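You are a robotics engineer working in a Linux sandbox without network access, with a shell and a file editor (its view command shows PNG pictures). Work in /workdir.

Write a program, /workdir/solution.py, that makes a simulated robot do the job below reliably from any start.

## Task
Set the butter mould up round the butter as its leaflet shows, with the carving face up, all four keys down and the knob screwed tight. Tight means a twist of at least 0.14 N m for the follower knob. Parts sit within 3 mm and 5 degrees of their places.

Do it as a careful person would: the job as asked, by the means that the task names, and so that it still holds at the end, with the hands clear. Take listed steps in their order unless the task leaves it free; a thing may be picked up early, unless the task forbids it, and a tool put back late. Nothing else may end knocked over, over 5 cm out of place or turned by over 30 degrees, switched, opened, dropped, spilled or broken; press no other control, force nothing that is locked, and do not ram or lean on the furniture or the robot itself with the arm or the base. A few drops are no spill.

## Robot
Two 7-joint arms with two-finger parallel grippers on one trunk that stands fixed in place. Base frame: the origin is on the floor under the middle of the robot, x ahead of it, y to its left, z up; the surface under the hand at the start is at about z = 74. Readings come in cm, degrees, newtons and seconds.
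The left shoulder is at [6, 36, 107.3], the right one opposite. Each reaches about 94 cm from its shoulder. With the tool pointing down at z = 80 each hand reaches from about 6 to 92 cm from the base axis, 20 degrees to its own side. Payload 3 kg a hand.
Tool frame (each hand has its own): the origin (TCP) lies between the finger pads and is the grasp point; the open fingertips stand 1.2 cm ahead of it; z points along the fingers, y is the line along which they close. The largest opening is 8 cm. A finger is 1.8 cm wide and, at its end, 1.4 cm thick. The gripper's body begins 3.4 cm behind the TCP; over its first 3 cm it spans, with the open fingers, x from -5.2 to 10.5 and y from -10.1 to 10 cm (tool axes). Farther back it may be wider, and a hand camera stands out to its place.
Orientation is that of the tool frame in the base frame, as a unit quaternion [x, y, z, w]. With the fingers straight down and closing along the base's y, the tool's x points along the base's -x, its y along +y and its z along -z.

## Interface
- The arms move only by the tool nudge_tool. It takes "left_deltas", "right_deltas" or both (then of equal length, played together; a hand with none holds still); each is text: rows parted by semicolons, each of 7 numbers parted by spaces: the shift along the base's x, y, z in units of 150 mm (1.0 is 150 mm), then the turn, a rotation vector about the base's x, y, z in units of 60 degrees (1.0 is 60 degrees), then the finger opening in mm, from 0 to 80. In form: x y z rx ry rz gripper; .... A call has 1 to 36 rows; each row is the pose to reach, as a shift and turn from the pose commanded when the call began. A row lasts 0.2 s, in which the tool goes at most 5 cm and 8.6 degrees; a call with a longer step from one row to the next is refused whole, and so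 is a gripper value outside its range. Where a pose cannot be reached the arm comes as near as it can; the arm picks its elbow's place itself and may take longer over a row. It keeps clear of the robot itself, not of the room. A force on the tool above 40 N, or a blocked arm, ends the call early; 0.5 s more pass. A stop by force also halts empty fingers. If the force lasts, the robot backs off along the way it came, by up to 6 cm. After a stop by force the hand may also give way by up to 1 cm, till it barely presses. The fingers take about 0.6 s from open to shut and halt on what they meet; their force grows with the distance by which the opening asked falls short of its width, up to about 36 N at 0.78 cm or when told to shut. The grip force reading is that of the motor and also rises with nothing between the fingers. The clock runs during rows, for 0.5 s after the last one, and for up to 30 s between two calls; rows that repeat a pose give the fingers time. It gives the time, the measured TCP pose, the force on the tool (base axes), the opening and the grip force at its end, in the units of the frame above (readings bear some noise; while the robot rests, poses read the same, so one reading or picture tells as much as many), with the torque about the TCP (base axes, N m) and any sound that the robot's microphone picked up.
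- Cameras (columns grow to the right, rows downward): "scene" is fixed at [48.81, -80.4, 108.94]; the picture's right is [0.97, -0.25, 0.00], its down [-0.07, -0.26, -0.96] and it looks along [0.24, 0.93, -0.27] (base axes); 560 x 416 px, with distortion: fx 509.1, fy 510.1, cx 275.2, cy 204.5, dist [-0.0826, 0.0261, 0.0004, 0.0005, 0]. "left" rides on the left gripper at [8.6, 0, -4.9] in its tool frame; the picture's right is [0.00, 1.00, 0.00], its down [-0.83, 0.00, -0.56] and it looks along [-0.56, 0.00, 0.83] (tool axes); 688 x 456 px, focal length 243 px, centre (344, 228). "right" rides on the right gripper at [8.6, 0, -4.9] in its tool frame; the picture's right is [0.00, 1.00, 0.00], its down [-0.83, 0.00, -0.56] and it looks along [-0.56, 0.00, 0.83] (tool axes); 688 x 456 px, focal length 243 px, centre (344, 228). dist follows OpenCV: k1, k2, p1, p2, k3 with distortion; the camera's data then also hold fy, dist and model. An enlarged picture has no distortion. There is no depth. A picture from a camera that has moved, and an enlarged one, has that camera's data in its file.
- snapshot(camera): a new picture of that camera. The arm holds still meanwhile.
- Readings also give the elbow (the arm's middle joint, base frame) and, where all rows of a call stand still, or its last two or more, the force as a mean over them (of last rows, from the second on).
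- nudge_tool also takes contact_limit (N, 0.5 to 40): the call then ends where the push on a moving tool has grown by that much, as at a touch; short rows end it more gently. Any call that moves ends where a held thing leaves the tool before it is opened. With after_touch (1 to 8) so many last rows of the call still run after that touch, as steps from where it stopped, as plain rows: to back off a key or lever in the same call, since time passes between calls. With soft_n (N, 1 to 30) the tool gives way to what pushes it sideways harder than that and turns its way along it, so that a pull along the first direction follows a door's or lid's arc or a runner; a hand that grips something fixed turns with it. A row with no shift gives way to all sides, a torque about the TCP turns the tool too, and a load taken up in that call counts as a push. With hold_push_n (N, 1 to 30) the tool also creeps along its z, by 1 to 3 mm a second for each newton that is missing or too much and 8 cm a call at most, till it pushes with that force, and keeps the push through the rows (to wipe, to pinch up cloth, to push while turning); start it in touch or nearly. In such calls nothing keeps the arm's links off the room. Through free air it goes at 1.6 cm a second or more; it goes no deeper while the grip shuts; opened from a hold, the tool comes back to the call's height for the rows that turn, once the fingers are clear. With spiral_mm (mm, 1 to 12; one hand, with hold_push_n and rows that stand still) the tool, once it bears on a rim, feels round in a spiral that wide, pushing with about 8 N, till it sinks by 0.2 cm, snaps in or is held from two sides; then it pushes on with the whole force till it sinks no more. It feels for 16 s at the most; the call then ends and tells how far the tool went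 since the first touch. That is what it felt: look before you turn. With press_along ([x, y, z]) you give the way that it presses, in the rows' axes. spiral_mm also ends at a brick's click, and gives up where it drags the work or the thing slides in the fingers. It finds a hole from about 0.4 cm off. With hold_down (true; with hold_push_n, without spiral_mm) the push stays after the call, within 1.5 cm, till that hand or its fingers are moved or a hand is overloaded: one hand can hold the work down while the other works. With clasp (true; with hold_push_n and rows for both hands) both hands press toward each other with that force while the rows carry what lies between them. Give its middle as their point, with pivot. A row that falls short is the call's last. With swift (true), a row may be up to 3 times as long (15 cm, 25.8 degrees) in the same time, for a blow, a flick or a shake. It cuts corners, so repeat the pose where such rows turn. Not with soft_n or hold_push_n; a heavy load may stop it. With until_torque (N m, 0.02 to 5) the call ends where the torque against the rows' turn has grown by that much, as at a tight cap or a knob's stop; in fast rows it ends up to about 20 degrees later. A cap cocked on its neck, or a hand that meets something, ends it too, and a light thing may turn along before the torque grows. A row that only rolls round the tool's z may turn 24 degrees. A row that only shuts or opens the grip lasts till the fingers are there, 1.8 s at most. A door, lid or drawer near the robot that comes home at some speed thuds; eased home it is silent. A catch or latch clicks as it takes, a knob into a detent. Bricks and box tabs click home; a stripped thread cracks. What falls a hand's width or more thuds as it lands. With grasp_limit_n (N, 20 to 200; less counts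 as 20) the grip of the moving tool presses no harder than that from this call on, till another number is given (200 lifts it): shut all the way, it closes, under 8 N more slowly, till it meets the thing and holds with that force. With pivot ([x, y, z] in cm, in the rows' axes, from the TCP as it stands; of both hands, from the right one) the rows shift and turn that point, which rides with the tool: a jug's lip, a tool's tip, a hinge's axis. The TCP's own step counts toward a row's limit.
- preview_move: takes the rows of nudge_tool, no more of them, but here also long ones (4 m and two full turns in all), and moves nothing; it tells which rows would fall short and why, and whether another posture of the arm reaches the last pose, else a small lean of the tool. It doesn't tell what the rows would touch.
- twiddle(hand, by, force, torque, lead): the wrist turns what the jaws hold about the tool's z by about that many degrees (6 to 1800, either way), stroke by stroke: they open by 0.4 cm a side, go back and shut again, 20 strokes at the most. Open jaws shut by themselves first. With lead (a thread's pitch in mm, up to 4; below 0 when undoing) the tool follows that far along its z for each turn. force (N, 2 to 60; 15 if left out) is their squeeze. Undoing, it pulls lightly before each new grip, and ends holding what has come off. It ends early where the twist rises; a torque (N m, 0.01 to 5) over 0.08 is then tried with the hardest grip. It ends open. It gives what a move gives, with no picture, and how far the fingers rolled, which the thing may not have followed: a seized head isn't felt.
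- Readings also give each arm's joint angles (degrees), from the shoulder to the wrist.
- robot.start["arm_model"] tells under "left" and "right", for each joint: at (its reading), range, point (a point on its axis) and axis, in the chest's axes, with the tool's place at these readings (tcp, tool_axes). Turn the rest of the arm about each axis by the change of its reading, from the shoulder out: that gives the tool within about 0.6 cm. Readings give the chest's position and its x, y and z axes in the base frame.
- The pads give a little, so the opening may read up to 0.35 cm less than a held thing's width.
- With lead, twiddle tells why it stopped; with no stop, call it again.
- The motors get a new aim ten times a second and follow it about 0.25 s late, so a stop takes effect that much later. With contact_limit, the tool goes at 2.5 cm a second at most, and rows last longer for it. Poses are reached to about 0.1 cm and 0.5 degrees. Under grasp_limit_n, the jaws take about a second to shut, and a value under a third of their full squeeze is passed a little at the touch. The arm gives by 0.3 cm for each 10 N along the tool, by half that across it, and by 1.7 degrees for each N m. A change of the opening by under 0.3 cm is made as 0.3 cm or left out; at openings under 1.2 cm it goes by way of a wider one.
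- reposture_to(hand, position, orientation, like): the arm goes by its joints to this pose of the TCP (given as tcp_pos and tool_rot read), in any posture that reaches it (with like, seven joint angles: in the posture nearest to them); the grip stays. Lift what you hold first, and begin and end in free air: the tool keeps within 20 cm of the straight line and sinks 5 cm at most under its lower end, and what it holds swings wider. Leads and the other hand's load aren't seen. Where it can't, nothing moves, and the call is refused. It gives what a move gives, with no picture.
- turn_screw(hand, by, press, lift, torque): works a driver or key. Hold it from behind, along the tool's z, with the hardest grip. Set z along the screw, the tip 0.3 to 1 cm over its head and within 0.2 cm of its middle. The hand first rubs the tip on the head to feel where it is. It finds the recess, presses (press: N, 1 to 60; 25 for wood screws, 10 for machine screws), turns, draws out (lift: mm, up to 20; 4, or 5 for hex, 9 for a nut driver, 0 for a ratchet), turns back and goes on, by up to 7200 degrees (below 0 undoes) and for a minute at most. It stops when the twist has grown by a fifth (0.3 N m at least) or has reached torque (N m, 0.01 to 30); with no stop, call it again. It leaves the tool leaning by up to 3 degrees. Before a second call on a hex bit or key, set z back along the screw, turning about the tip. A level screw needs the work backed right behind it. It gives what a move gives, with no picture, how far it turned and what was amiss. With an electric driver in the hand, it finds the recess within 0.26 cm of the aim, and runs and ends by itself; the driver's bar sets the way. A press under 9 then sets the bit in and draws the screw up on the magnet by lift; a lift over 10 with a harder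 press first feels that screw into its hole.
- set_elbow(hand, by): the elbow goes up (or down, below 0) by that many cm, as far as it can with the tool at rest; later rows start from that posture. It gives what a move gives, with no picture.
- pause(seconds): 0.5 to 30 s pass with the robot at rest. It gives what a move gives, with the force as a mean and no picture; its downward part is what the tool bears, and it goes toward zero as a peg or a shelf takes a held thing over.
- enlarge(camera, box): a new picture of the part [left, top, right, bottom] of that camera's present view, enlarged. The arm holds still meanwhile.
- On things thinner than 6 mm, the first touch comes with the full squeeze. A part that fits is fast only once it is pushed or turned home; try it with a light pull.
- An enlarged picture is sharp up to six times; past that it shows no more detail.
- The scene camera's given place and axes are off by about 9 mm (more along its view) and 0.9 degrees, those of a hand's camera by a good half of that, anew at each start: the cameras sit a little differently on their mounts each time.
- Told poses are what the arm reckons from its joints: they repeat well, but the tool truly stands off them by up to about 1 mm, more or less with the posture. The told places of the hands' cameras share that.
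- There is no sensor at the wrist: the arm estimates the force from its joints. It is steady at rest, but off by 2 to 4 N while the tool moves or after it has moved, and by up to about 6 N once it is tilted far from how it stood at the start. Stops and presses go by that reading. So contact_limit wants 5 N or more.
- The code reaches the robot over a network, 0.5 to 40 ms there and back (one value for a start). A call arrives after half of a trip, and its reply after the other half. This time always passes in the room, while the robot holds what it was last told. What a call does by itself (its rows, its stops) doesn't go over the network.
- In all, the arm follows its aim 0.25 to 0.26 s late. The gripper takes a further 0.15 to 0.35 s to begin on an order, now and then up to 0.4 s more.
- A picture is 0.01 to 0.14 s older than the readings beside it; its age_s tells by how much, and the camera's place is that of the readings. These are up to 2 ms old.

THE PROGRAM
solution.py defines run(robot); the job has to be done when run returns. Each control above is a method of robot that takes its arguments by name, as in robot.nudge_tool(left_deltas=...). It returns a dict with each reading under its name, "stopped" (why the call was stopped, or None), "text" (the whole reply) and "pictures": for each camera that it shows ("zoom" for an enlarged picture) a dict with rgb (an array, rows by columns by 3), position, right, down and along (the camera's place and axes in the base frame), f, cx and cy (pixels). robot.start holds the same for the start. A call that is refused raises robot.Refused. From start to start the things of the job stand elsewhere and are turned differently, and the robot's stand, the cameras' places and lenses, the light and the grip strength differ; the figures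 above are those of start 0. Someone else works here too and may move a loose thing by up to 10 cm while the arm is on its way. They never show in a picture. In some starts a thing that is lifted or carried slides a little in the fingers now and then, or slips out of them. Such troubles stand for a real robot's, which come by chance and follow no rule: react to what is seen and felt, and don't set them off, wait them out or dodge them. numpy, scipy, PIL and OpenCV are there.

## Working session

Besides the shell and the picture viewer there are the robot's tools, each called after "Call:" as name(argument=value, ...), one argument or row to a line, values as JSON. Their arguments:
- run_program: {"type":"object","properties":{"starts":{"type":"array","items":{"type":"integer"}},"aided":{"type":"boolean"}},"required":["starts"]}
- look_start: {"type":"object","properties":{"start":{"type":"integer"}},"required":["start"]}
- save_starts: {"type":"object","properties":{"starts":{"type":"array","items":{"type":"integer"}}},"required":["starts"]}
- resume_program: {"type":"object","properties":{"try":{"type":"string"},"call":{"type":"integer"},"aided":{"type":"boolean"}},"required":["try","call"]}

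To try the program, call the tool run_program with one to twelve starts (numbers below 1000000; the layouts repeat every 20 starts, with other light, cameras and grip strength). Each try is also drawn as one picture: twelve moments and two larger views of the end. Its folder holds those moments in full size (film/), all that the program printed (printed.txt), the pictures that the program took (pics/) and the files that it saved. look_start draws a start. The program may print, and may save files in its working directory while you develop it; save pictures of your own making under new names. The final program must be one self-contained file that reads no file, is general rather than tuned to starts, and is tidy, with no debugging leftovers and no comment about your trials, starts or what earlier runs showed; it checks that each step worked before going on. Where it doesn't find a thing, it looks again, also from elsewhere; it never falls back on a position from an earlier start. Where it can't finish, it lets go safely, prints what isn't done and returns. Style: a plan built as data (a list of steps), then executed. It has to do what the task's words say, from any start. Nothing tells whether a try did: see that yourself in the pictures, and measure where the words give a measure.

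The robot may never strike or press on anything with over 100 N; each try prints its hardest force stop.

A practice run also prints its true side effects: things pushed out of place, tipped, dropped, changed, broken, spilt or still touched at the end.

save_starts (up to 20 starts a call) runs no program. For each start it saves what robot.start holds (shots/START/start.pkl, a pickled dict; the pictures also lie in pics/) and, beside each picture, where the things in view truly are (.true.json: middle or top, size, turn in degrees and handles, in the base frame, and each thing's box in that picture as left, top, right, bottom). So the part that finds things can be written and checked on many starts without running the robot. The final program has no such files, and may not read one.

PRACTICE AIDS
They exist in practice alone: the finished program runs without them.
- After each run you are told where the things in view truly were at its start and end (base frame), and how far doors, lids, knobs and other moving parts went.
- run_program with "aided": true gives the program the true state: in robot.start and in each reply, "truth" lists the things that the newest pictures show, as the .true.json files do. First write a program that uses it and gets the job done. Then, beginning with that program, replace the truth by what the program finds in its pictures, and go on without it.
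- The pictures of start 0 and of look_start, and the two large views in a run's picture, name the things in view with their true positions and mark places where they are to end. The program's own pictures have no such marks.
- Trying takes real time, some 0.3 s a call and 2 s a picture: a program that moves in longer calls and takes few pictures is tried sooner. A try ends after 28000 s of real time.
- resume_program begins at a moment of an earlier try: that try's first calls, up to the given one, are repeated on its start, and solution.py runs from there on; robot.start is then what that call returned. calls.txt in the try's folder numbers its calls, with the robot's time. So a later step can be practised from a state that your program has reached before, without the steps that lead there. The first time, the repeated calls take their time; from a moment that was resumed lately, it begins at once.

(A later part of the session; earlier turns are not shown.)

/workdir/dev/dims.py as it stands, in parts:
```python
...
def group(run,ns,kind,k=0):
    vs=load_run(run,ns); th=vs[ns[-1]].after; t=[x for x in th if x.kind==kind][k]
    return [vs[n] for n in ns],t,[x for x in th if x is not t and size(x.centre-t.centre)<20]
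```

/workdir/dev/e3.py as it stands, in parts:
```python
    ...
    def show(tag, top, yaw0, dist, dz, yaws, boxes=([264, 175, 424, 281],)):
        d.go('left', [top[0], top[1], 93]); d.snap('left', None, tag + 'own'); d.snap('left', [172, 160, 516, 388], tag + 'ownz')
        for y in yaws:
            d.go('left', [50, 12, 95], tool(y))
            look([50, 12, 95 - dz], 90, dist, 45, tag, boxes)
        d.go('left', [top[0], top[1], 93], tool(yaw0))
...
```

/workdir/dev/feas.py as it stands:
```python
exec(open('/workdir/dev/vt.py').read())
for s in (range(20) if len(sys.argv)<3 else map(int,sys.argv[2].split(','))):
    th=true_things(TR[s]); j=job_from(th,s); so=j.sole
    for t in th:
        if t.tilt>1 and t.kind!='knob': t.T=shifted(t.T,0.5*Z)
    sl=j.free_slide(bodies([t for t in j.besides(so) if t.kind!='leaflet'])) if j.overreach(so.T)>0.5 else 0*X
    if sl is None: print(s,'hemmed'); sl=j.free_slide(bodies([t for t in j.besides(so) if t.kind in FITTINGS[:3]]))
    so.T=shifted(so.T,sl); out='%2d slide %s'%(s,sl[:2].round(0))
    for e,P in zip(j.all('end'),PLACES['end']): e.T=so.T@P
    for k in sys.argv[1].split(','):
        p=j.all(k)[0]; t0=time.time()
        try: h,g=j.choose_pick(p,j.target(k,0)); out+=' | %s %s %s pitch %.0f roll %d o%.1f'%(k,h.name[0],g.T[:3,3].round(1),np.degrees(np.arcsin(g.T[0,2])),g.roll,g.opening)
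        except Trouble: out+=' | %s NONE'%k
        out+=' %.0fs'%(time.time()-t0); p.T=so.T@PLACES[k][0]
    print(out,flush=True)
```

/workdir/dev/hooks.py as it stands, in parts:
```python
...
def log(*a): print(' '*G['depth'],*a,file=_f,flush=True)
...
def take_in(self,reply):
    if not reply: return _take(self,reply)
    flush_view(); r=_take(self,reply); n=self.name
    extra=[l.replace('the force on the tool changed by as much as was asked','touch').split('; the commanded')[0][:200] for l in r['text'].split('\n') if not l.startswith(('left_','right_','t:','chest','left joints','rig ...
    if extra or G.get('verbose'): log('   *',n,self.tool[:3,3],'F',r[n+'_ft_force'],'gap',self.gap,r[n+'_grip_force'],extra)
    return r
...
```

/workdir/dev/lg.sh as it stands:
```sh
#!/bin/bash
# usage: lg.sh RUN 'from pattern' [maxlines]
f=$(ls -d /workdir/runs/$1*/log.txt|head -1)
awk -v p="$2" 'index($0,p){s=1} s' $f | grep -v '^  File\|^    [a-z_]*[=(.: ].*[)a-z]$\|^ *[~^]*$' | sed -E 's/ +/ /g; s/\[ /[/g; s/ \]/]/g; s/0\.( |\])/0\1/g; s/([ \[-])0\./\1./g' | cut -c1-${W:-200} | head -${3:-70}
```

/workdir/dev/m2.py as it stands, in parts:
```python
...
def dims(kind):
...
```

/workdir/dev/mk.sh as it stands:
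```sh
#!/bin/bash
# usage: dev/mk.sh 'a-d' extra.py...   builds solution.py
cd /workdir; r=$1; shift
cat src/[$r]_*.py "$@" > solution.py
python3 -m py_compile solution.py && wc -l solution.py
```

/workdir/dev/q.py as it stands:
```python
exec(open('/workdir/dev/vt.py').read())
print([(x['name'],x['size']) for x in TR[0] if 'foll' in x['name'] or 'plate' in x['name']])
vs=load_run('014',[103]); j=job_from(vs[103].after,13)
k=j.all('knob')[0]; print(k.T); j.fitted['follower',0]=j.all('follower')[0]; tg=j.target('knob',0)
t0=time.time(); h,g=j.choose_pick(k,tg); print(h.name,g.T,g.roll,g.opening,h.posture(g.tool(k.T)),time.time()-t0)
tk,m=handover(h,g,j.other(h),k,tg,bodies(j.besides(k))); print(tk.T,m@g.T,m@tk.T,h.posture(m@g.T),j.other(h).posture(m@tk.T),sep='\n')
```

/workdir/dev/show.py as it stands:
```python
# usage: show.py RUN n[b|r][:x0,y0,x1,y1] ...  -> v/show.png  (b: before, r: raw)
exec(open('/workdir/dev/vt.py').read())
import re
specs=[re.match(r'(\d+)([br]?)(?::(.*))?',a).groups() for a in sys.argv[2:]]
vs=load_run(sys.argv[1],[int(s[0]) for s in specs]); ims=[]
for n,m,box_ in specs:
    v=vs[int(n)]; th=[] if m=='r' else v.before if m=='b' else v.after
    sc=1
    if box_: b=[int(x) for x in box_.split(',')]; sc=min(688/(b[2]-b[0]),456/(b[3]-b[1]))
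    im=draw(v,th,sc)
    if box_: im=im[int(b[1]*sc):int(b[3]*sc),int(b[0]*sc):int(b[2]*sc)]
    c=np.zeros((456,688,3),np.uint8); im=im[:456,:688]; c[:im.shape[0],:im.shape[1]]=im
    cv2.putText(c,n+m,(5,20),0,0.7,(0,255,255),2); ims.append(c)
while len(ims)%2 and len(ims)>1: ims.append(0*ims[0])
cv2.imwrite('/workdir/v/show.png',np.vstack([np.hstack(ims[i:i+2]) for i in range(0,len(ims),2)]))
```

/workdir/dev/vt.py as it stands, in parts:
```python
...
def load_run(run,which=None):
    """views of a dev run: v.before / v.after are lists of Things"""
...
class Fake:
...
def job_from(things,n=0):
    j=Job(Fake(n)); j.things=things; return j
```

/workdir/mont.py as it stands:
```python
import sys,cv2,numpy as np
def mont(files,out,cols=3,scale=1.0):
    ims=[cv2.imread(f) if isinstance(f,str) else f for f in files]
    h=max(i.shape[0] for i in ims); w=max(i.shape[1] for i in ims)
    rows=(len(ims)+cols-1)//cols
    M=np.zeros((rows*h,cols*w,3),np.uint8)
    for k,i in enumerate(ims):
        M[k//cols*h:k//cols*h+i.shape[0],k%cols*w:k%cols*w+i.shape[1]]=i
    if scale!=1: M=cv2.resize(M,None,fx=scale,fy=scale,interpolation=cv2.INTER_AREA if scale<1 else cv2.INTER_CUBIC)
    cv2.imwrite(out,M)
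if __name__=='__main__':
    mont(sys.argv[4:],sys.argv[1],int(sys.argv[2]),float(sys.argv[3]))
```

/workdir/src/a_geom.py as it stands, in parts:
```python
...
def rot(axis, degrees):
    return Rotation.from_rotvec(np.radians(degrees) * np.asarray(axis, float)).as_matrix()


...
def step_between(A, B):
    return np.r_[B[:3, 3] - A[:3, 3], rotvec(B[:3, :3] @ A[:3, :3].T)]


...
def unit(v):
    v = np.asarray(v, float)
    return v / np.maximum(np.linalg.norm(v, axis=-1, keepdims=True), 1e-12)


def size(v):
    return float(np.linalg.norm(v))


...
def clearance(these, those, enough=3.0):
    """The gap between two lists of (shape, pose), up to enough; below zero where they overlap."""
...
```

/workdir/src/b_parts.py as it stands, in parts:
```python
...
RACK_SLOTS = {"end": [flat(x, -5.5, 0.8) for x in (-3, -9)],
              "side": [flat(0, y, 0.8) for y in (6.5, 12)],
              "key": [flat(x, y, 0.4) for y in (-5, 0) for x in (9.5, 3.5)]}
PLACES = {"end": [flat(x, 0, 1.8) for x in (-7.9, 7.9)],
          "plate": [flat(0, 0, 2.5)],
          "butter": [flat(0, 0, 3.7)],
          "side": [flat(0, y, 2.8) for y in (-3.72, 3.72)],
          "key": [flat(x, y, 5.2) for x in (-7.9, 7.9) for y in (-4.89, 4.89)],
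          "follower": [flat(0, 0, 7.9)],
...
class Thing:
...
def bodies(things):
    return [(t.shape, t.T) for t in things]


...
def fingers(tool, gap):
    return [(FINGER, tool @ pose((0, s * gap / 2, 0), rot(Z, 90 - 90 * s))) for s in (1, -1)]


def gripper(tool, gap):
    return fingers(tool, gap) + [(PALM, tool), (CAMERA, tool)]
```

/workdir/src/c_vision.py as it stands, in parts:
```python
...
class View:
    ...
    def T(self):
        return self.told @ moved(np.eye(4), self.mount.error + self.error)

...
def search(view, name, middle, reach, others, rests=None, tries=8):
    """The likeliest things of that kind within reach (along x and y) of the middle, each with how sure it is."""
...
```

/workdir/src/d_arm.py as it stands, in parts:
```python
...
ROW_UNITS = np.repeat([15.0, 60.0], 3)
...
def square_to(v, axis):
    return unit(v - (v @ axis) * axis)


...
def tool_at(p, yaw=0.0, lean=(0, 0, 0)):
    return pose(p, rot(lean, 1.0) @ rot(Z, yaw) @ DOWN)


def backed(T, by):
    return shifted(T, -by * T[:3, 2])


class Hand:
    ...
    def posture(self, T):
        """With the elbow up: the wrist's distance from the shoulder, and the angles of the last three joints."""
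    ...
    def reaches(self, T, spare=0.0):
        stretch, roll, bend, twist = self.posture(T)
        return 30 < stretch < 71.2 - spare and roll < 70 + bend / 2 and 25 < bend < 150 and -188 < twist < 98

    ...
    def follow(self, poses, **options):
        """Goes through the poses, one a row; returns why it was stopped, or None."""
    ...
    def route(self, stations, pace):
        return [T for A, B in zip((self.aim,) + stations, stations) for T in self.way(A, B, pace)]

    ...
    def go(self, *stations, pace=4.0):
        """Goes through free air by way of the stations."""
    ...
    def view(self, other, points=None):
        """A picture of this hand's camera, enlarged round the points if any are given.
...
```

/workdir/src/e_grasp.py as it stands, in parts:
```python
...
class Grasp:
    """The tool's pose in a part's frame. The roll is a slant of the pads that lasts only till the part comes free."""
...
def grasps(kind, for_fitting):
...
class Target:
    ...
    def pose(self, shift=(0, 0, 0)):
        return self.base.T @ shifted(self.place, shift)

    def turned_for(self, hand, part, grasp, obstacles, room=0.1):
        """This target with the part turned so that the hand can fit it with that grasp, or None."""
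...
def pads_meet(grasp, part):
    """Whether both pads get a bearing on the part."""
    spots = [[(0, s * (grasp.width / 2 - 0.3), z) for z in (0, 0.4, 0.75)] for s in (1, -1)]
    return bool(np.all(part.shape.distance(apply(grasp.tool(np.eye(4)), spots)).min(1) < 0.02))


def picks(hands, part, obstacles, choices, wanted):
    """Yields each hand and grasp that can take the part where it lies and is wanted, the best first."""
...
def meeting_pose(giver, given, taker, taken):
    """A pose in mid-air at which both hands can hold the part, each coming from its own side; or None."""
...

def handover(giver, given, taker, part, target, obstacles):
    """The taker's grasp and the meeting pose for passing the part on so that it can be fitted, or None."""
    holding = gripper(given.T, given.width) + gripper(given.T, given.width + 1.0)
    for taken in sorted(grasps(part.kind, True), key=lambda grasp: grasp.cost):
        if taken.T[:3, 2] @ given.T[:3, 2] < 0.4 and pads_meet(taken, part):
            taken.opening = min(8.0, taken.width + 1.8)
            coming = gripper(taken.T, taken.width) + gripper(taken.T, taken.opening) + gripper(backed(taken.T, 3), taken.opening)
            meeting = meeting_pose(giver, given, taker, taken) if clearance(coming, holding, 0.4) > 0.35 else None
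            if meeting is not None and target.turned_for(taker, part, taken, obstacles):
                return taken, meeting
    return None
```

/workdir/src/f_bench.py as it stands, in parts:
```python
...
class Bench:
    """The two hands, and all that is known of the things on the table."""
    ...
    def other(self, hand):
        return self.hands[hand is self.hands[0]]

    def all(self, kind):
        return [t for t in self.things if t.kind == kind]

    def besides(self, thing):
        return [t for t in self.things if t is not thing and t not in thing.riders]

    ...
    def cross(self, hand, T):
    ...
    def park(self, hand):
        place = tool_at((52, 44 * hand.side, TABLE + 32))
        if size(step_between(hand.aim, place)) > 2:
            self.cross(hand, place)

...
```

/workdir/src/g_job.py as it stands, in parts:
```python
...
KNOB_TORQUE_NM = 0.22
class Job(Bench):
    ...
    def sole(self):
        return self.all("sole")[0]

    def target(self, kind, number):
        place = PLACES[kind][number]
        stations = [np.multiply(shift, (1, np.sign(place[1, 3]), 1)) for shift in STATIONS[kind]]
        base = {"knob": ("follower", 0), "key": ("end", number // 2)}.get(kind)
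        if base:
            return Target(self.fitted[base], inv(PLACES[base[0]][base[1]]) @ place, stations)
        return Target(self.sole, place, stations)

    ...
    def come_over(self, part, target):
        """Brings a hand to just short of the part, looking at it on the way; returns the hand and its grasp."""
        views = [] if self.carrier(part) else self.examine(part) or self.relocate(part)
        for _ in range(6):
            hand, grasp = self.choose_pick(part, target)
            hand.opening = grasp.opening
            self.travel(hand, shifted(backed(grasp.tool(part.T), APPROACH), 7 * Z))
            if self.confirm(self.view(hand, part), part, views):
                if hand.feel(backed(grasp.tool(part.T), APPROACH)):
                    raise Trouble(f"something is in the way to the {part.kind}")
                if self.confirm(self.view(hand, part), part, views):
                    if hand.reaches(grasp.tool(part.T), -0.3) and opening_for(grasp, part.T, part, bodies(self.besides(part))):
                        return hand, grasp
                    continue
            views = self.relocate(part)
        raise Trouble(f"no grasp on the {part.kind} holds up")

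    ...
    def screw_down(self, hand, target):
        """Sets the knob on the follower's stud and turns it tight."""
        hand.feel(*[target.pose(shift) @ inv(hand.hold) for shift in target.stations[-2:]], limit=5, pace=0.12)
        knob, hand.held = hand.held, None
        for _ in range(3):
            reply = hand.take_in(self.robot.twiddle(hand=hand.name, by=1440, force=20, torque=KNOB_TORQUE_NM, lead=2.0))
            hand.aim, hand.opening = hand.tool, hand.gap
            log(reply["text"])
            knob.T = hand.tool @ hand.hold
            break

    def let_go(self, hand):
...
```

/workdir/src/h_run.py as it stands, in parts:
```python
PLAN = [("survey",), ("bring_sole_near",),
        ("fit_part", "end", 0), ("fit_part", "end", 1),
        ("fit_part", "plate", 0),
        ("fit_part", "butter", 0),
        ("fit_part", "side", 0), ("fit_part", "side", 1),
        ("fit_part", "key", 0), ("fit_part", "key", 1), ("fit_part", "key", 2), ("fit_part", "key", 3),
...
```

```bash
cd /workdir && python3 - <<'E'
s=open('src/e_grasp.py').read()
a=s.index('def handover(')
s=s[:a]+'''def hands_apart(one, other):
    """Whether two grippers keep clear of each other; their bodies need more room than their fingers."""
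    return clearance(one[2:], other[2:], 2.0) > 1.8 and clearance(one, other, 0.4) > 0.3


def handover(giver, given, taker, part, target, obstacles):
    """The taker's grasp and the meeting pose for passing the part on so that it can be fitted, or None."""
    for taken in sorted(grasps(part.kind, True), key=lambda grasp: grasp.cost):
        taken.opening = min(8.0, taken.width + 1.8)
        moments = ((given.width, taken.opening, 0), (given.width, taken.opening, 3), (given.width, taken.width, 0),
                   (given.width + 1.0, taken.width, 0))
        if (taken.T[:3, 2] @ given.T[:3, 2] < 0.3 and pads_meet(taken, part)
                and all(hands_apart(gripper(given.T, a), gripper(backed(taken.T, back), b)) for a, b, back in moments)):
            meeting = meeting_pose(giver, given, taker, taken)
            if meeting is not None and target.turned_for(taker, part, taken, obstacles):
                return taken, meeting
    return None
'''
open('src/e_grasp.py','w').write(s)
E
cat > dev/resume.py <<'E'
# usage: resume.py RUN VIEW  -> v/res.py (append after hooks): state after that view
exec(open('/workdir/dev/vt.py').read())
import base64,re
run,n=sys.argv[1],int(sys.argv[2]); vs=load_run(run); start=int(re.search(r'start(\d+)',glob.glob('/workdir/runs/%s*'%run)[0]).group(1))
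mounts={v.log['hand']:v.mount.error for k,v in sorted(vs.items()) if k<=n}
st=Fake(start%20).start
d=dict(things=vs[n].log['after'],mounts=mounts,start={k:st[k] for k in('arm_model','chest position','chest axes')},pics={h:{k:(v if k!='rgb' else None) for k,v in st['pictures'][h].items()} for h in('left','right')})
open('/workdir/v/res.py','w').write('''
import base64
_S=pickle.loads(base64.b64decode(%r))
def survey(self):
    self.things=[Thing(k,T) for k,T in _S['things']]
    for h in self.hands: h.mount.error=_S['mounts'][h.name]
    for k,Ps in PLACES.items():
        for i,P in enumerate(Ps):
            for t in self.all(k):
                if size(t.p-(self.sole.T@P)[:3,3])<0.6: self.fitted[k,i]=t; self.sole.riders.append(t); PLAN.remove(('fit_part',k,i))
    r=self.all('rack')[0]
    r.riders=[t for k,Ps in RACK_SLOTS.items() for P in Ps for t in self.all(k) if size(t.p-(r.T@P)[:3,3])<0.6]
Job.survey=survey
_run2=run
def run(robot):
    robot.start.update(_S['start']); robot.start['pictures']={h:dict(p,rgb=np.zeros((456,688,3))) for h,p in _S['pics'].items()}
    _run2(robot)
'''%base64.b64encode(pickle.dumps(d)))
E
export OMP_NUM_THREADS=1 OPENBLAS_NUM_THREADS=1; python3 dev/q.py; python3 dev/resume.py 014 103;  dev/mk.sh a-h dev/hooks.py v/res.py; tail -3 runs/014*/calls.txt
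```

```text
[('carved print plate', [13.8, 5.8, 1.2]), ('mould follower', [13.7, 5.8, 3.3]), ('follower knob', [3.6, 3.6, 4.4])]
[[-0.987 -0.031  0.158 44.335]
 [ 0.16  -0.269  0.95  20.283]
 [ 0.013  0.963  0.27  75.068]
 [ 0.     0.     0.     1.   ]]
left [[ 0.   -1.    0.    0.  ]
 [-0.    0.   -1.    0.95]
 [ 1.    0.   -0.    0.6 ]
 [ 0.    0.    0.    1.  ]] 6 5.061321158169133 (38.27778413076047, np.float64(30.522036135582262), np.float64(27.64389975599401), np.float64(-46.53340823736218)) 14.259656429290771
1629 solution.py
311 577.4 s nudge_tool
312 578.1 s nudge_tool
313 578.1 s snapshotTraceback (most recent call last):
  File "/workdir/dev/q.py", line 6, in <module>
    tk,m=handover(h,g,j.other(h),k,tg,bodies(j.besides(k))); print(tk.T,m@g.T,m@tk.T,h.posture(m@g.T),j.other(h).posture(m@tk.T),sep='\n')
    ^^^^
TypeError: cannot unpack non-iterable NoneType object
```

```bash
cd /workdir && cat > dev/q.py <<'E'
exec(open('/workdir/dev/vt.py').read())
vs=load_run('014',[103]); j=job_from(vs[103].after,13)
part=j.all('knob')[0]; j.fitted['follower',0]=j.all('follower')[0]; tg=j.target('knob',0); ob=bodies(j.besides(part))
level = square_to(np.cross(Z, part.T[:3, 2]) + 0.05 * part.T[:3, 0], part.T[:3, 2])
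part.T = pose(part.p, np.c_[level, np.cross(part.T[:3, 2], level), part.T[:3, 2]])
seen=set()
for h,g in picks(j.hands,part,ob,list(grasps('knob',False)),lambda h,g:True):
    if g.roll or abs(g.T[0,1])<0.99: continue
    out=[]
    for tk in grasps('knob',True):
        if abs(tk.T[0,1])<0.99 or tk.T[2,3]>3.9 : continue
        a,b=gripper(g.T,g.width),gripper(tk.T,tk.width)
        out.append('%.1f/%.1f/%d'%(clearance(a[2:],b[2:]),clearance(a,b),meeting_pose(h,g,j.other(h),tk) is not None))
    print(h.name,g.T[:3,3],'z',g.T[:3,2],'x',g.T[:3,0],out)
E
export OMP_NUM_THREADS=1 OPENBLAS_NUM_THREADS=1; python3 dev/q.py
```

```text
right [0.    0.483 0.729] z [ 0.    -0.966 -0.259] x [ 0.     0.259 -0.966] ['-0.5/-0.5/1', '-0.2/-0.2/1', '0.6/0.4/1', '1.1/0.8/1']
right [0.    0.918 0.846] z [ 0.    -0.966 -0.259] x [ 0.     0.259 -0.966] ['-0.3/-0.3/1', '-0.0/-0.0/1', '0.7/0.4/1', '1.0/0.9/1']
```

```bash
cd /workdir && cat > dev/x3.py <<'E'

def run(robot):
    f=open('log.txt','w')
    j=Bench(robot); L,R=j.hands
    for pitch,cam_g,cam_t,turn in ((75,0,0,0),(90,0,0,0),(90,0,1,0),(90,1,1,0),(90,0,0,90),(120,0,0,0),(120,1,1,0),(150,0,0,0)):
        taken=Grasp(pose((0,0,3.3),rot(Z,turn)@np.c_[-Y,-X,-Z]@rot(Z,180*cam_t)),3.6,0)
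        z=np.array([0,-np.sin(np.radians(pitch)),-np.cos(np.radians(pitch))])
        given=Grasp(backed(pose((0,0,0.6),np.c_[np.cross(X,z),X,z]@rot(Z,180*cam_g)),0.5),2.4,0)
        if (given.T[2,0]>0)!=bool(cam_g): given.T=given.T@pose(R=rot(Z,180))
        m=meeting_pose(R,given,L,taken)
        print(pitch,cam_g,cam_t,turn,'tx',taken.T[:3,0].round(1),'gx',given.T[:3,0].round(1),[round(clearance(gripper(given.T,2.4)[2:],gripper(backed(taken.T,b),5)[2:],9),1) for b in (6,4,2,0)],m is not None,file=f)
        if m is None: continue
        R.opening=2.4; L.opening=5.4
        j.cross(R,m@given.T); j.cross(L,backed(m@taken.T,12))
        rows=[np.r_[step_between(L.aim,backed(m@taken.T,b))/ROW_UNITS,54] for b in (10,8,6,5,4,3,2,1,0)]
        t=robot.preview_move(left_deltas="; ".join(" ".join(f"{v:.5f}" for v in r) for r in rows))['text']
        print('   ',t[:400].replace('\n',' | '),file=f)
        st=L.follow(L.route((m@taken.T,),0.5),contact_limit=6)
        print('   real',st,step_between(L.tool,m@taken.T).round(1),L.readings['left_joint angles'],np.round(L.posture(L.tool)),R.readings['right_joint angles'],np.round(R.posture(R.tool)),file=f,flush=True)
        L.aim=L.tool; L.go(backed(m@taken.T,12)); j.park(L); j.park(R)
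    for lean in (0,8,14,20):
        T=tool_at((45,22,82),-90,lean*unit(np.cross(-Z,[0.94,-0.34,0])))
        try: j.cross(L,T); e=''
        except Trouble as x: e=x
        print('lean',lean,np.round(L.posture(T)),L.readings['left_joint angles'],L.readings['left_elbow'],e,file=f,flush=True)
        j.park(L)
E
dev/mk.sh a-f dev/x3.py
```

```text
1242 solution.py
```

Call:
run_program(
  starts=[0],
  aided=true,
)

```text
start 0: the program crashed; ended at 274 s after 86 calls; force stops 0; side effects: none; picture: runs/015_start0/film.png
truly, at the start (base frame, cm): mould sole middle [74.6, -0.9, 75.4], turned -90.0 degrees; mould end middle [65.7, 34.4, 78.5], turned -91.0 degrees; mould side middle [77.6, 25.3, 78.0], turned -91.0 degrees; mould end middle [65.6, 28.4, 78.5], turned -91.0 degrees; mould side middle [83.1, 25.2, 78.0], turned -91.0 degrees; mould key middle [71.1, 21.8, 77.2], turned -91.0 degrees; mould key middle [71.0, 15.8, 77.2], turned -91.0 degrees; mould key middle [66.1, 21.9, 77.2], turned -91.0 degrees; mould key middle [66.0, 15.9, 77.2], turned -91.0 degrees; carved print plate middle [71.3, -25.4, 75.8], turned -89.0 degrees; butter block middle [79.2, -21.8, 77.4], turned -93.0 degrees; mould follower middle [56.5, -28.2, 76.8], turned -39.0 degrees; follower knob middle [60.2, 16.2, 77.6], turned 74.0 degrees; mould rack middle [71.1, 25.3, 74.9], turned -91.0 degrees; mould parts board middle [71.3, -25.4, 74.6], turned -89.0 degrees
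truly, at the end (base frame, cm): mould sole middle [74.6, -0.9, 75.4], turned -90.0 degrees; mould end middle [65.7, 34.4, 78.5], turned -91.0 degrees; mould side middle [77.6, 25.3, 78.0], turned -91.0 degrees; mould end middle [65.6, 28.4, 78.5], turned -91.0 degrees; mould side middle [83.1, 25.2, 78.0], turned -91.0 degrees; mould key middle [71.1, 21.8, 77.2], turned -91.0 degrees; mould key middle [71.0, 15.8, 77.2], turned -91.0 degrees; mould key middle [66.1, 21.9, 77.2], turned -91.0 degrees; mould key middle [66.0, 15.9, 77.2], turned -91.0 degrees; carved print plate middle [71.3, -25.4, 75.8], turned -89.0 degrees; butter block middle [79.2, -21.8, 77.4], turned -93.0 degrees; mould follower middle [56.5, -28.2, 76.8], turned -39.0 degrees; follower knob middle [60.2, 16.2, 77.6], turned 74.0 degrees; mould rack middle [71.1, 25.3, 74.9], turned -91.0 degrees; striped shirt middle [72.2, 54.6, 77.0], its own corners (two of the hem, then the upper outer ends) [[73.3, 51.4, 74.9], [74.0, 54.0, 74.1], [80.8, 60.4, 74.1], [62.2, 51.9, 74.2]], the middle of its top edge [70.5, 58.9, 74.2], 21% lying open; mould parts board middle [71.3, -25.4, 74.6], turned -89.0 degrees
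Traceback (most recent call last):
  File "solution.py", line 1242, in run
    j.park(L)
    ~~~~~~^^^
  File "solution.py", line 1088, in park
    self.cross(hand, place)
    ~~~~~~~~~~^^^^^^^^^^^^^
  File "solution.py", line 1081, in cross
    hand.go(start, end, pace=3.0 if hand.held else 4.0)
    ~~~~~~~^^^^^^^^^^^^^^^^^^^^^^^^^^^^^^^^^^^^^^^^^^^^
  File "solution.py", line 816, in go
    raise Trouble(f"the {self.name} hand did not get where it was sent")
<run_path>.Trouble: the left hand did not get where it was sent
```

```bash
cd /workdir && cat runs/015*/log.txt | sed 's/np.float64//g' | cut -c1-420
```

```text
75 0 0 0 tx [ 0. -1.  0.] gx [ 0.   0.3 -1. ] [(4.9), (3.3), (1.7), (0.6)] True
    every row is in reach
   real None [-0.   0.   0.   0.2 -0.1 -0.1] [21.3, 12.6, 8.5, 117.5, 49.9, 41.4, -96.7] [ 51.  52.  42. -98.] [19.2, 12.9, 9.1, 119.5, 51.4, 40.9, -100.5] [  50.   54.   42. -102.]
90 0 0 0 tx [ 0. -1.  0.] gx [ 0.  0. -1.] [(6.9), (4.9), (2.9), (2.3)] True
    every row is in reach
   real None [ 0.  -0.  -0.  -0.3 -0.  -0.2] [32.9, 9.9, 0.2, 123.5, 79.6, 27.6, -133.0] [  47.   83.   28. -137.] [24.9, 10.4, 5.9, 124.6, 80.7, 28.4, -136.8] [  47.   84.   29. -140.]
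90 0 1 0 tx [-0.  1.  0.] gx [ 0.  0. -1.] [(5.8), (4.4), (2.9), (1.6)] True
    every row is in reach
   real None [ 0.  -0.1 -0.  -0.3  0.1  0.1] [16.2, 10.2, 17.6, 123.8, 77.5, 25.3, 47.0] [47. 83. 28. 42.] [24.3, 10.5, 6.5, 124.6, 81.4, 28.3, -137.6] [  47.   85.   29. -141.]
90 1 1 0 tx [-0.  1.  0.] gx [ 0. -0.  1.] [(1.7), (0.5), (-1.0), (-1.1)] True
    every row is in reach
   real stopped in row 24 (left hand): the force on the tool changed by as much as was asked (hand on the other arm); the commanded pose now lies on the row's line, as far along as the tool got [ 0.2 -0.9 -0.9 -0.   0.   0.1] [16.3, 8.3, 16.5, 124.9, 76.9, 26.6, 47.8] [46. 82. 29. 44.] [18.8, 10.8, 12.2, 124.6, 80.3, 27.3, 42.5] [47. 85. 29. 39.]
90 0 0 90 tx [ 1. -0.  0.] gx [ 0.  0. -1.] [(6.9), (4.9), (2.9), (0.9)] True
    every row is in reach
   real None [ 0.  -0.2 -0.   0.   0.  -0.1] [25.2, 9.8, 8.0, 123.7, 79.4, 26.9, -43.7] [ 47.  84.  28. -48.] [26.6, 10.5, 3.7, 124.6, 81.8, 29.5, -138.4] [  47.   85.   30. -142.]
120 0 0 0 tx [ 0. -1.  0.] gx [ 0.  -0.5 -0.9] [(8.6), (7.2), (5.6), (4.5)] True
    every row is in reach
   real None [-0.   0.1  0.1 -0.4  0.1  0. ] [21.1, 14.0, 4.1, 119.4, 80.7, 51.5, -123.5] [  50.   82.   52. -125.] [18.4, 13.7, 3.3, 121.4, 80.4, 54.3, -126.3] [  49.   81.   55. -127.]
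120 1 1 0 tx [-0.  1.  0.] gx [0.  0.5 0.9] [(4.9), (3.7), (2.1), (0.9)] True
    every row is in reach
   real None [ 0.   0.   0.  -0.5 -0.2 -0.1] [12.7, 14.3, 13.0, 119.5, 78.9, 49.9, 57.3] [50. 82. 52. 56.] [15.7, 13.6, 6.5, 121.7, 80.2, 53.1, 53.5] [48. 82. 54. 52.]
150 0 0 0 tx [ 0. -1.  0.] gx [ 0.  -0.9 -0.5] [9, 9, 9, (7.8)] True
    every row is in reach
   real None [ 0.  -0.  -0.  -0.3  0.   0. ] [17.1, 16.8, 4.2, 120.6, 94.2, 63.5, -135.7] [  49.   95.   65. -136.] [18.3, 16.4, -0.9, 122.5, 93.5, 67.8, -137.3] [  48.   94.   68. -138.]
lean 0 [ 33.   0.  17. -70.] [13.5, 9.9, 5.6, 153.2, -3.7, 17.0, -67.3] [19.0, 32.11, 137.02] 
lean 8 [ 30.   0.   4. -70.] [16.1, 9.9, 2.8, 157.6, -3.8, 4.7, -67.4] [18.92, 31.8, 137.01] 
lean 14 [ 29. 180.   6. 110.] [109.1, 37.7, -74.1, 152.1, 90.5, 30.1, 118.8] [6.61, 13.41, 130.91] 
lean 20 [ 28. 180.  16. 110.] [105.4, 87.8, -102.4, 151.1, 89.1, 88.8, 118.7] [5.39, 3.51, 110.31] the left hand did not get where it was sent
```

```bash
cd /workdir && python3 - <<'E'
s=open('src/e_grasp.py').read()
s=s.replace("clearance(one[2:], other[2:], 2.0) > 1.8","clearance(one[2:], other[2:], 1.0) > 0.8")
open('src/e_grasp.py','w').write(s)
s=open('src/d_arm.py').read()
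s=s.replace("roll < 70 + bend / 2 and 25 < bend < 150","roll < min(70 + bend / 2, 3 * bend) and 15 < bend < 150")
open('src/d_arm.py','w').write(s)
E
dev/mk.sh a-h dev/hooks.py v/res.py
```

```text
1629 solution.py
```

Call:
resume_program(
  try="014_start13",
  call=313,
  aided=true,
)

```text
start 13: the program ran to its end; ended at 719 s after 41 calls; force stops 0; side effects: none; picture: runs/016_start13/film.png
truly, at the start (base frame, cm): mould sole middle [63.1, 7.3, 75.4], turned -3.0 degrees; mould end middle [60.0, 42.7, 78.5], turned -86.0 degrees; mould side middle [72.6, 34.5, 78.0], turned -86.0 degrees; mould end middle [60.4, 36.7, 78.5], turned -86.0 degrees; mould side middle [78.1, 34.9, 78.0], turned -86.0 degrees; mould key middle [66.4, 30.6, 77.2], turned -86.0 degrees; mould key middle [66.8, 24.6, 77.2], turned -86.0 degrees; mould key middle [61.4, 30.3, 77.2], turned -86.0 degrees; mould key middle [61.8, 24.3, 77.2], turned -86.0 degrees; carved print plate middle [67.3, -26.5, 75.8], turned 92.0 degrees; butter block middle [81.4, -23.0, 77.2], turned 160.0 degrees; mould follower middle [52.7, -17.6, 76.8], turned -41.0 degrees; follower knob middle [44.8, 22.4, 75.7], turned -156.0 degrees; mould rack middle [66.1, 34.1, 74.9], turned -86.0 degrees; mould parts board middle [66.0, -21.0, 74.6], turned -90.0 degrees; striped shirt middle [67.1, 59.6, 77.0], its own corners (two of the hem, then the upper outer ends) [[68.3, 56.4, 74.9], [69.0, 59.0, 74.1], [75.8, 65.4, 74.1], [57.2, 56.9, 74.2]], the middle of its top edge [65.5, 64.0, 74.2], 21% lying open
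truly, at the end (base frame, cm): mould sole middle [63.1, 7.3, 75.4], turned -3.0 degrees; mould end middle [55.2, 7.7, 79.5], turned -3.0 degrees; mould side middle [63.3, 11.1, 80.0], turned -3.0 degrees; mould end middle [71.0, 6.8, 79.5], turned -4.0 degrees; mould side middle [62.9, 3.5, 80.0], turned -3.0 degrees; mould key middle [55.0, 2.8, 82.0], turned -3.0 degrees; mould key middle [55.5, 12.6, 82.0], turned -3.0 degrees; mould key middle [70.7, 1.9, 82.0], turned -3.0 degrees; mould key middle [71.3, 11.7, 82.0], turned -3.0 degrees; butter block middle [63.0, 7.3, 79.8], turned -3.0 degrees; mould follower middle [63.1, 7.3, 83.5], turned 175.0 degrees; follower knob middle [63.1, 7.3, 87.0], turned -84.0 degrees; mould leaflet middle [94.3, 7.5, 87.3], turned -93.0 degrees; mould rack middle [66.1, 34.1, 74.9], turned -86.0 degrees; mould parts board middle [66.0, -21.0, 74.6], turned -90.0 degrees
EXC Trouble('the knob is not in its place')
```

```bash
cd /workdir; W=600 dev/lg.sh 016 'fit_part knob'
```

```text
 > fit_part knob 0 call 0 t 578.1
 examine [v0,v1] knob@[44.79 22.43 75.75]/171/t75 kno 111/137 true[.01 -.03 -.05] 
 choose_pick knob@[44.79 22.43 75.75]/171/t75 [right,G(p[0 .48 .73] z[0 -.97 -.26] y[1. 0 0] w2.4 r0 o4.8)] J[60.97 .05 39.1 -25.] 
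 confirm v2 True knob@[44.75 22.36 75.66]/171/t75 step[-.04 -.07 -.1 .08 -1.17 -.19] kno 185/239 true[.05 .04 .04] 
 confirm v3 True knob@[44.74 22.39 75.71]/170/t74 step[-.01 .03 .03 .36 -.94 -.43] kno 176/239 true[.06 .01 -.01] 
 grip right .00 gap 2.22 N 39.7 
 measure_hold v4 tcp[.01 .4 .84] lean[0 -.97 -.23] kno 48/61 true[.21 .16 -.04] 
 > pass_on right . call 18 t 615.4
 measure_hold v5 tcp[.02 .38 .85] lean[.01 -.98 -.22] kno 56/63 true[.21 .19 -.01] 
 confirm v6 True knob@[58.15 -.57 99.77]/180/t39 step[.16 .43 .06 .29 -.12 .23] kno 47/49 true[.05 -.23 -.07] 
 grip left .00 gap 3.38 N 39.9 
 grip right 3.40 gap 3.44 N .1 
 measure_hold v7 tcp[-.01 -.08 3.86] lean[-0 .01 -1.] kno 43/47 true[-.01 -.18 -.06] 
 measure_hold v8 tcp[-.01 -.06 3.86] lean[-0 .01 -1.] kno 43/48 true[.09 -.11 -.14] 
 confirm v8 True sole@[63.01 7.38 75.44]/177/t0 step[.14 .11 .02 .04 -.04 .12] sol 1/4 end 67/87 end 21/26 sid 39/55 sid 67/75 key 44/50 key 3/3 key 27/27 fol 30/108 true[.09 -.08 -.04] 
 measure off[.14 -.07 3.44 .12 -.06 .13] F[.5 -1.3 .3] ae[-.03 0 -.04] 
 measure_hold v9 tcp[-.02 -.07 3.86] lean[0 .01 -1.] kno 42/47 true[.04 -.11 -.09] 
 confirm v9 True sole@[63.05 7.36 75.43]/177/t0 step[.04 -.02 -.01 0 -.03 .07] sol 0/5 end 48/72 end 26/29 sid 43/63 sid 42/49 key 44/52 key 24/24 fol 53/100 true[.05 -.06 -.03] 
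 measure off[-.01 -.02 1.31 .12 -.05 .21] F[-.4 -.3 .1] ae[.01 -0 -0] 
 > screw_down left . call 35 t 644.5
 * left [63.08 7.24 89.06] F [1.5, -1.0, .4] gap 3.36 39.9 ['stopped in row 8 (left hand): touch']
 * left [63.06 7.42 88.76] F [1.7, -.6, -2.2] gap 5.21 .0 ['fingers rolled: 1080.0', 'strokes: 7']
 t: 715.4
left_tcp_pos: [63.04, 7.37, 88.75]
left_tool_rot: [.854, -.52, .003, .001]
left_ft_force: [1.7, -.6, -2.2]
left_mean force: [1.81, -.6, -2.18]
left_wrist_torque: [-.02, .14, .04]
left_finger_gap: 5.21
left_grip_force: .0
left_joint angles: [-13.8, 38.2, 45.0, 105.9, -34.5, 50.1, -194.8]
left_elbow: [30.8, 36.09, 128.51]
right_tcp_pos: [52.17, -44.02, 105.99]
right_tool_rot: [-.001, 1.0, -.001, .004]
right_ft_force: [-.9, .2, 1.6]
right_mean force: [-.83, .16, 1.57]
right_wrist_torque: [.07, .02, .01]
right_finger_gap: 3.44
right_grip_force: .0
right_joint angles: [-28.2, -13.7, 17.6, 134.9, 4.8, 57.7, -13.7]
right_elbow: [7.3, -33.89, 139.9]
chest position: [.01, -.01, 107.29]
chest axes: [[1.0, .0, .0], [.0, 1.0, .0], [.0, .0, 1.0]]
fingers rolled: 1080.0
strokes: 7
 grip left 4.50 gap 4.50 N .1 
 confirm v10 False sole@[63.05 7.36 75.43]/177/t0 step[.1 -.01 -.01 .06 .07 -.03] sol 21/36 end 23/37 end 56/102 sid 30/82 sid 39/74 key 28/29 key 4/28 key 44/51 fol 26/83 true[.05 -.06 -.03] 
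 misfit [v10] 2.12 [.13 .1 .61 -.25 -.04 .05] kno 44/52 true[-.08 .01 -.1] 
 !! fit_part the knob is not in its place
 Traceback (most recent call last):
<run_path>.Trouble: the knob is not in its place
 end, calls 41 cpu 9
```

```bash
cd /workdir && python3 - <<'E'
s=open('src/g_job.py').read()
s=s.replace('''        for _ in range(3):
            reply = hand.take_in(self.robot.twiddle(hand=hand.name, by=1440, force=20, torque=KNOB_TORQUE_NM, lead=2.0))
            hand.aim, hand.opening = hand.tool, hand.gap
            log(reply["text"])
            knob.T = hand.tool @ hand.hold
            break
''','''        for _ in range(6):
            reply = hand.take_in(self.robot.twiddle(hand=hand.name, by=1080, force=20, torque=KNOB_TORQUE_NM, lead=1.0))
            hand.aim, hand.opening = hand.tool, hand.gap
            log({k: v for k, v in reply.items() if not k.startswith(("left", "right", "chest", "text", "truth"))}, reply[hand.name + "_wrist_torque"])
            knob.T = hand.tool @ hand.hold
            if reply["stopped"] or reply["fingers rolled"] < 700:
                break
''')
open('src/g_job.py','w').write(s)
E
dev/mk.sh a-h dev/hooks.py v/res.py
```

```text
1630 solution.py
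```

Call:
resume_program(
  try="014_start13",
  call=313,
)

```text
start 13: the program ran to its end; ended at 791 s after 42 calls; force stops 0; side effects: none; picture: runs/017_start13/film.png
truly, at the start (base frame, cm): mould sole middle [63.1, 7.3, 75.4], turned -3.0 degrees; mould end middle [60.0, 42.7, 78.5], turned -86.0 degrees; mould side middle [72.6, 34.5, 78.0], turned -86.0 degrees; mould end middle [60.4, 36.7, 78.5], turned -86.0 degrees; mould side middle [78.1, 34.9, 78.0], turned -86.0 degrees; mould key middle [66.4, 30.6, 77.2], turned -86.0 degrees; mould key middle [66.8, 24.6, 77.2], turned -86.0 degrees; mould key middle [61.4, 30.3, 77.2], turned -86.0 degrees; mould key middle [61.8, 24.3, 77.2], turned -86.0 degrees; carved print plate middle [67.3, -26.5, 75.8], turned 92.0 degrees; butter block middle [81.4, -23.0, 77.2], turned 160.0 degrees; mould follower middle [52.7, -17.6, 76.8], turned -41.0 degrees; follower knob middle [44.8, 22.4, 75.7], turned -156.0 degrees; mould rack middle [66.1, 34.1, 74.9], turned -86.0 degrees; mould parts board middle [66.0, -21.0, 74.6], turned -90.0 degrees; striped shirt middle [67.1, 59.6, 77.0], its own corners (two of the hem, then the upper outer ends) [[68.3, 56.4, 74.9], [69.0, 59.0, 74.1], [75.8, 65.4, 74.1], [57.2, 56.9, 74.2]], the middle of its top edge [65.5, 64.0, 74.2], 21% lying open
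truly, at the end (base frame, cm): mould sole middle [63.1, 7.3, 75.4], turned -3.0 degrees; mould end middle [55.2, 7.7, 79.5], turned -3.0 degrees; mould side middle [63.3, 11.1, 80.0], turned -3.0 degrees; mould end middle [71.0, 6.9, 79.5], turned -3.0 degrees; mould side middle [62.8, 3.5, 80.0], turned -3.0 degrees; mould key middle [55.0, 2.8, 82.0], turned -3.0 degrees; mould key middle [55.5, 12.7, 82.0], turned -3.0 degrees; mould key middle [70.7, 1.9, 82.0], turned -3.0 degrees; mould key middle [71.3, 11.8, 82.0], turned -3.0 degrees; mould follower middle [63.0, 7.3, 83.5], turned 177.0 degrees; follower knob middle [63.0, 7.3, 86.7], turned 122.0 degrees; mould leaflet middle [94.3, 7.5, 87.3], turned -93.0 degrees; mould rack middle [66.1, 34.1, 74.9], turned -86.0 degrees; mould parts board middle [66.0, -21.0, 74.6], turned -90.0 degrees
EXC Trouble('the knob is not in its place')
```

```bash
cd /workdir; W=600 dev/lg.sh 017 'screw_down'; export OMP_NUM_THREADS=1 OPENBLAS_NUM_THREADS=1; python3 dev/show.py 017 6 8 9 10
```

```text
 > screw_down left . call 35 t 645.1
 * left [63.05 7.23 89.14] F [1.8, -1.0, 1.0] gap 3.36 39.8 ['stopped in row 8 (left hand): touch']
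 * left [63.12 7.35 88.92] F [.7, -.8, -1.4] gap 5.28 .1 ['fingers rolled: 1080.0', 'strokes: 7']
 {'stopped': None, 't': 713.9, 'fingers rolled': 1080.0, 'strokes': 7, 'pictures': {}} [.06, -.01, .01]
 * left [63.11 7.46 88.89] F [1.5, -.2, -.1] gap 5.24 .1 ['fingers rolled: 852.0', 'strokes: 7', 'stopped: the twist at the wrist rose to the torque asked for']
 {'stopped': 'the twist at the wrist rose to the torque asked for', 't': 786.8, 'fingers rolled': 852.0, 'strokes': 7, 'pictures': {}} [.07, .09, .0]
 grip left 4.50 gap 4.54 N .0 
 confirm v10 False sole@[63.03 7.37 75.45]/177/t0 step[.21 .12 .17 -.03 .12 .14] sol 17/52 end 64/104 sid 33/71 sid 23/64 key 23/33 key 24/30 fol 14/63 
 misfit [v10] 1.53 [.03 .26 .38 .15 .11 .01] kno 46/52 
 !! fit_part the knob is not in its place
 Traceback (most recent call last):
<run_path>.Trouble: the knob is not in its place
 end, calls 42 cpu 7
```

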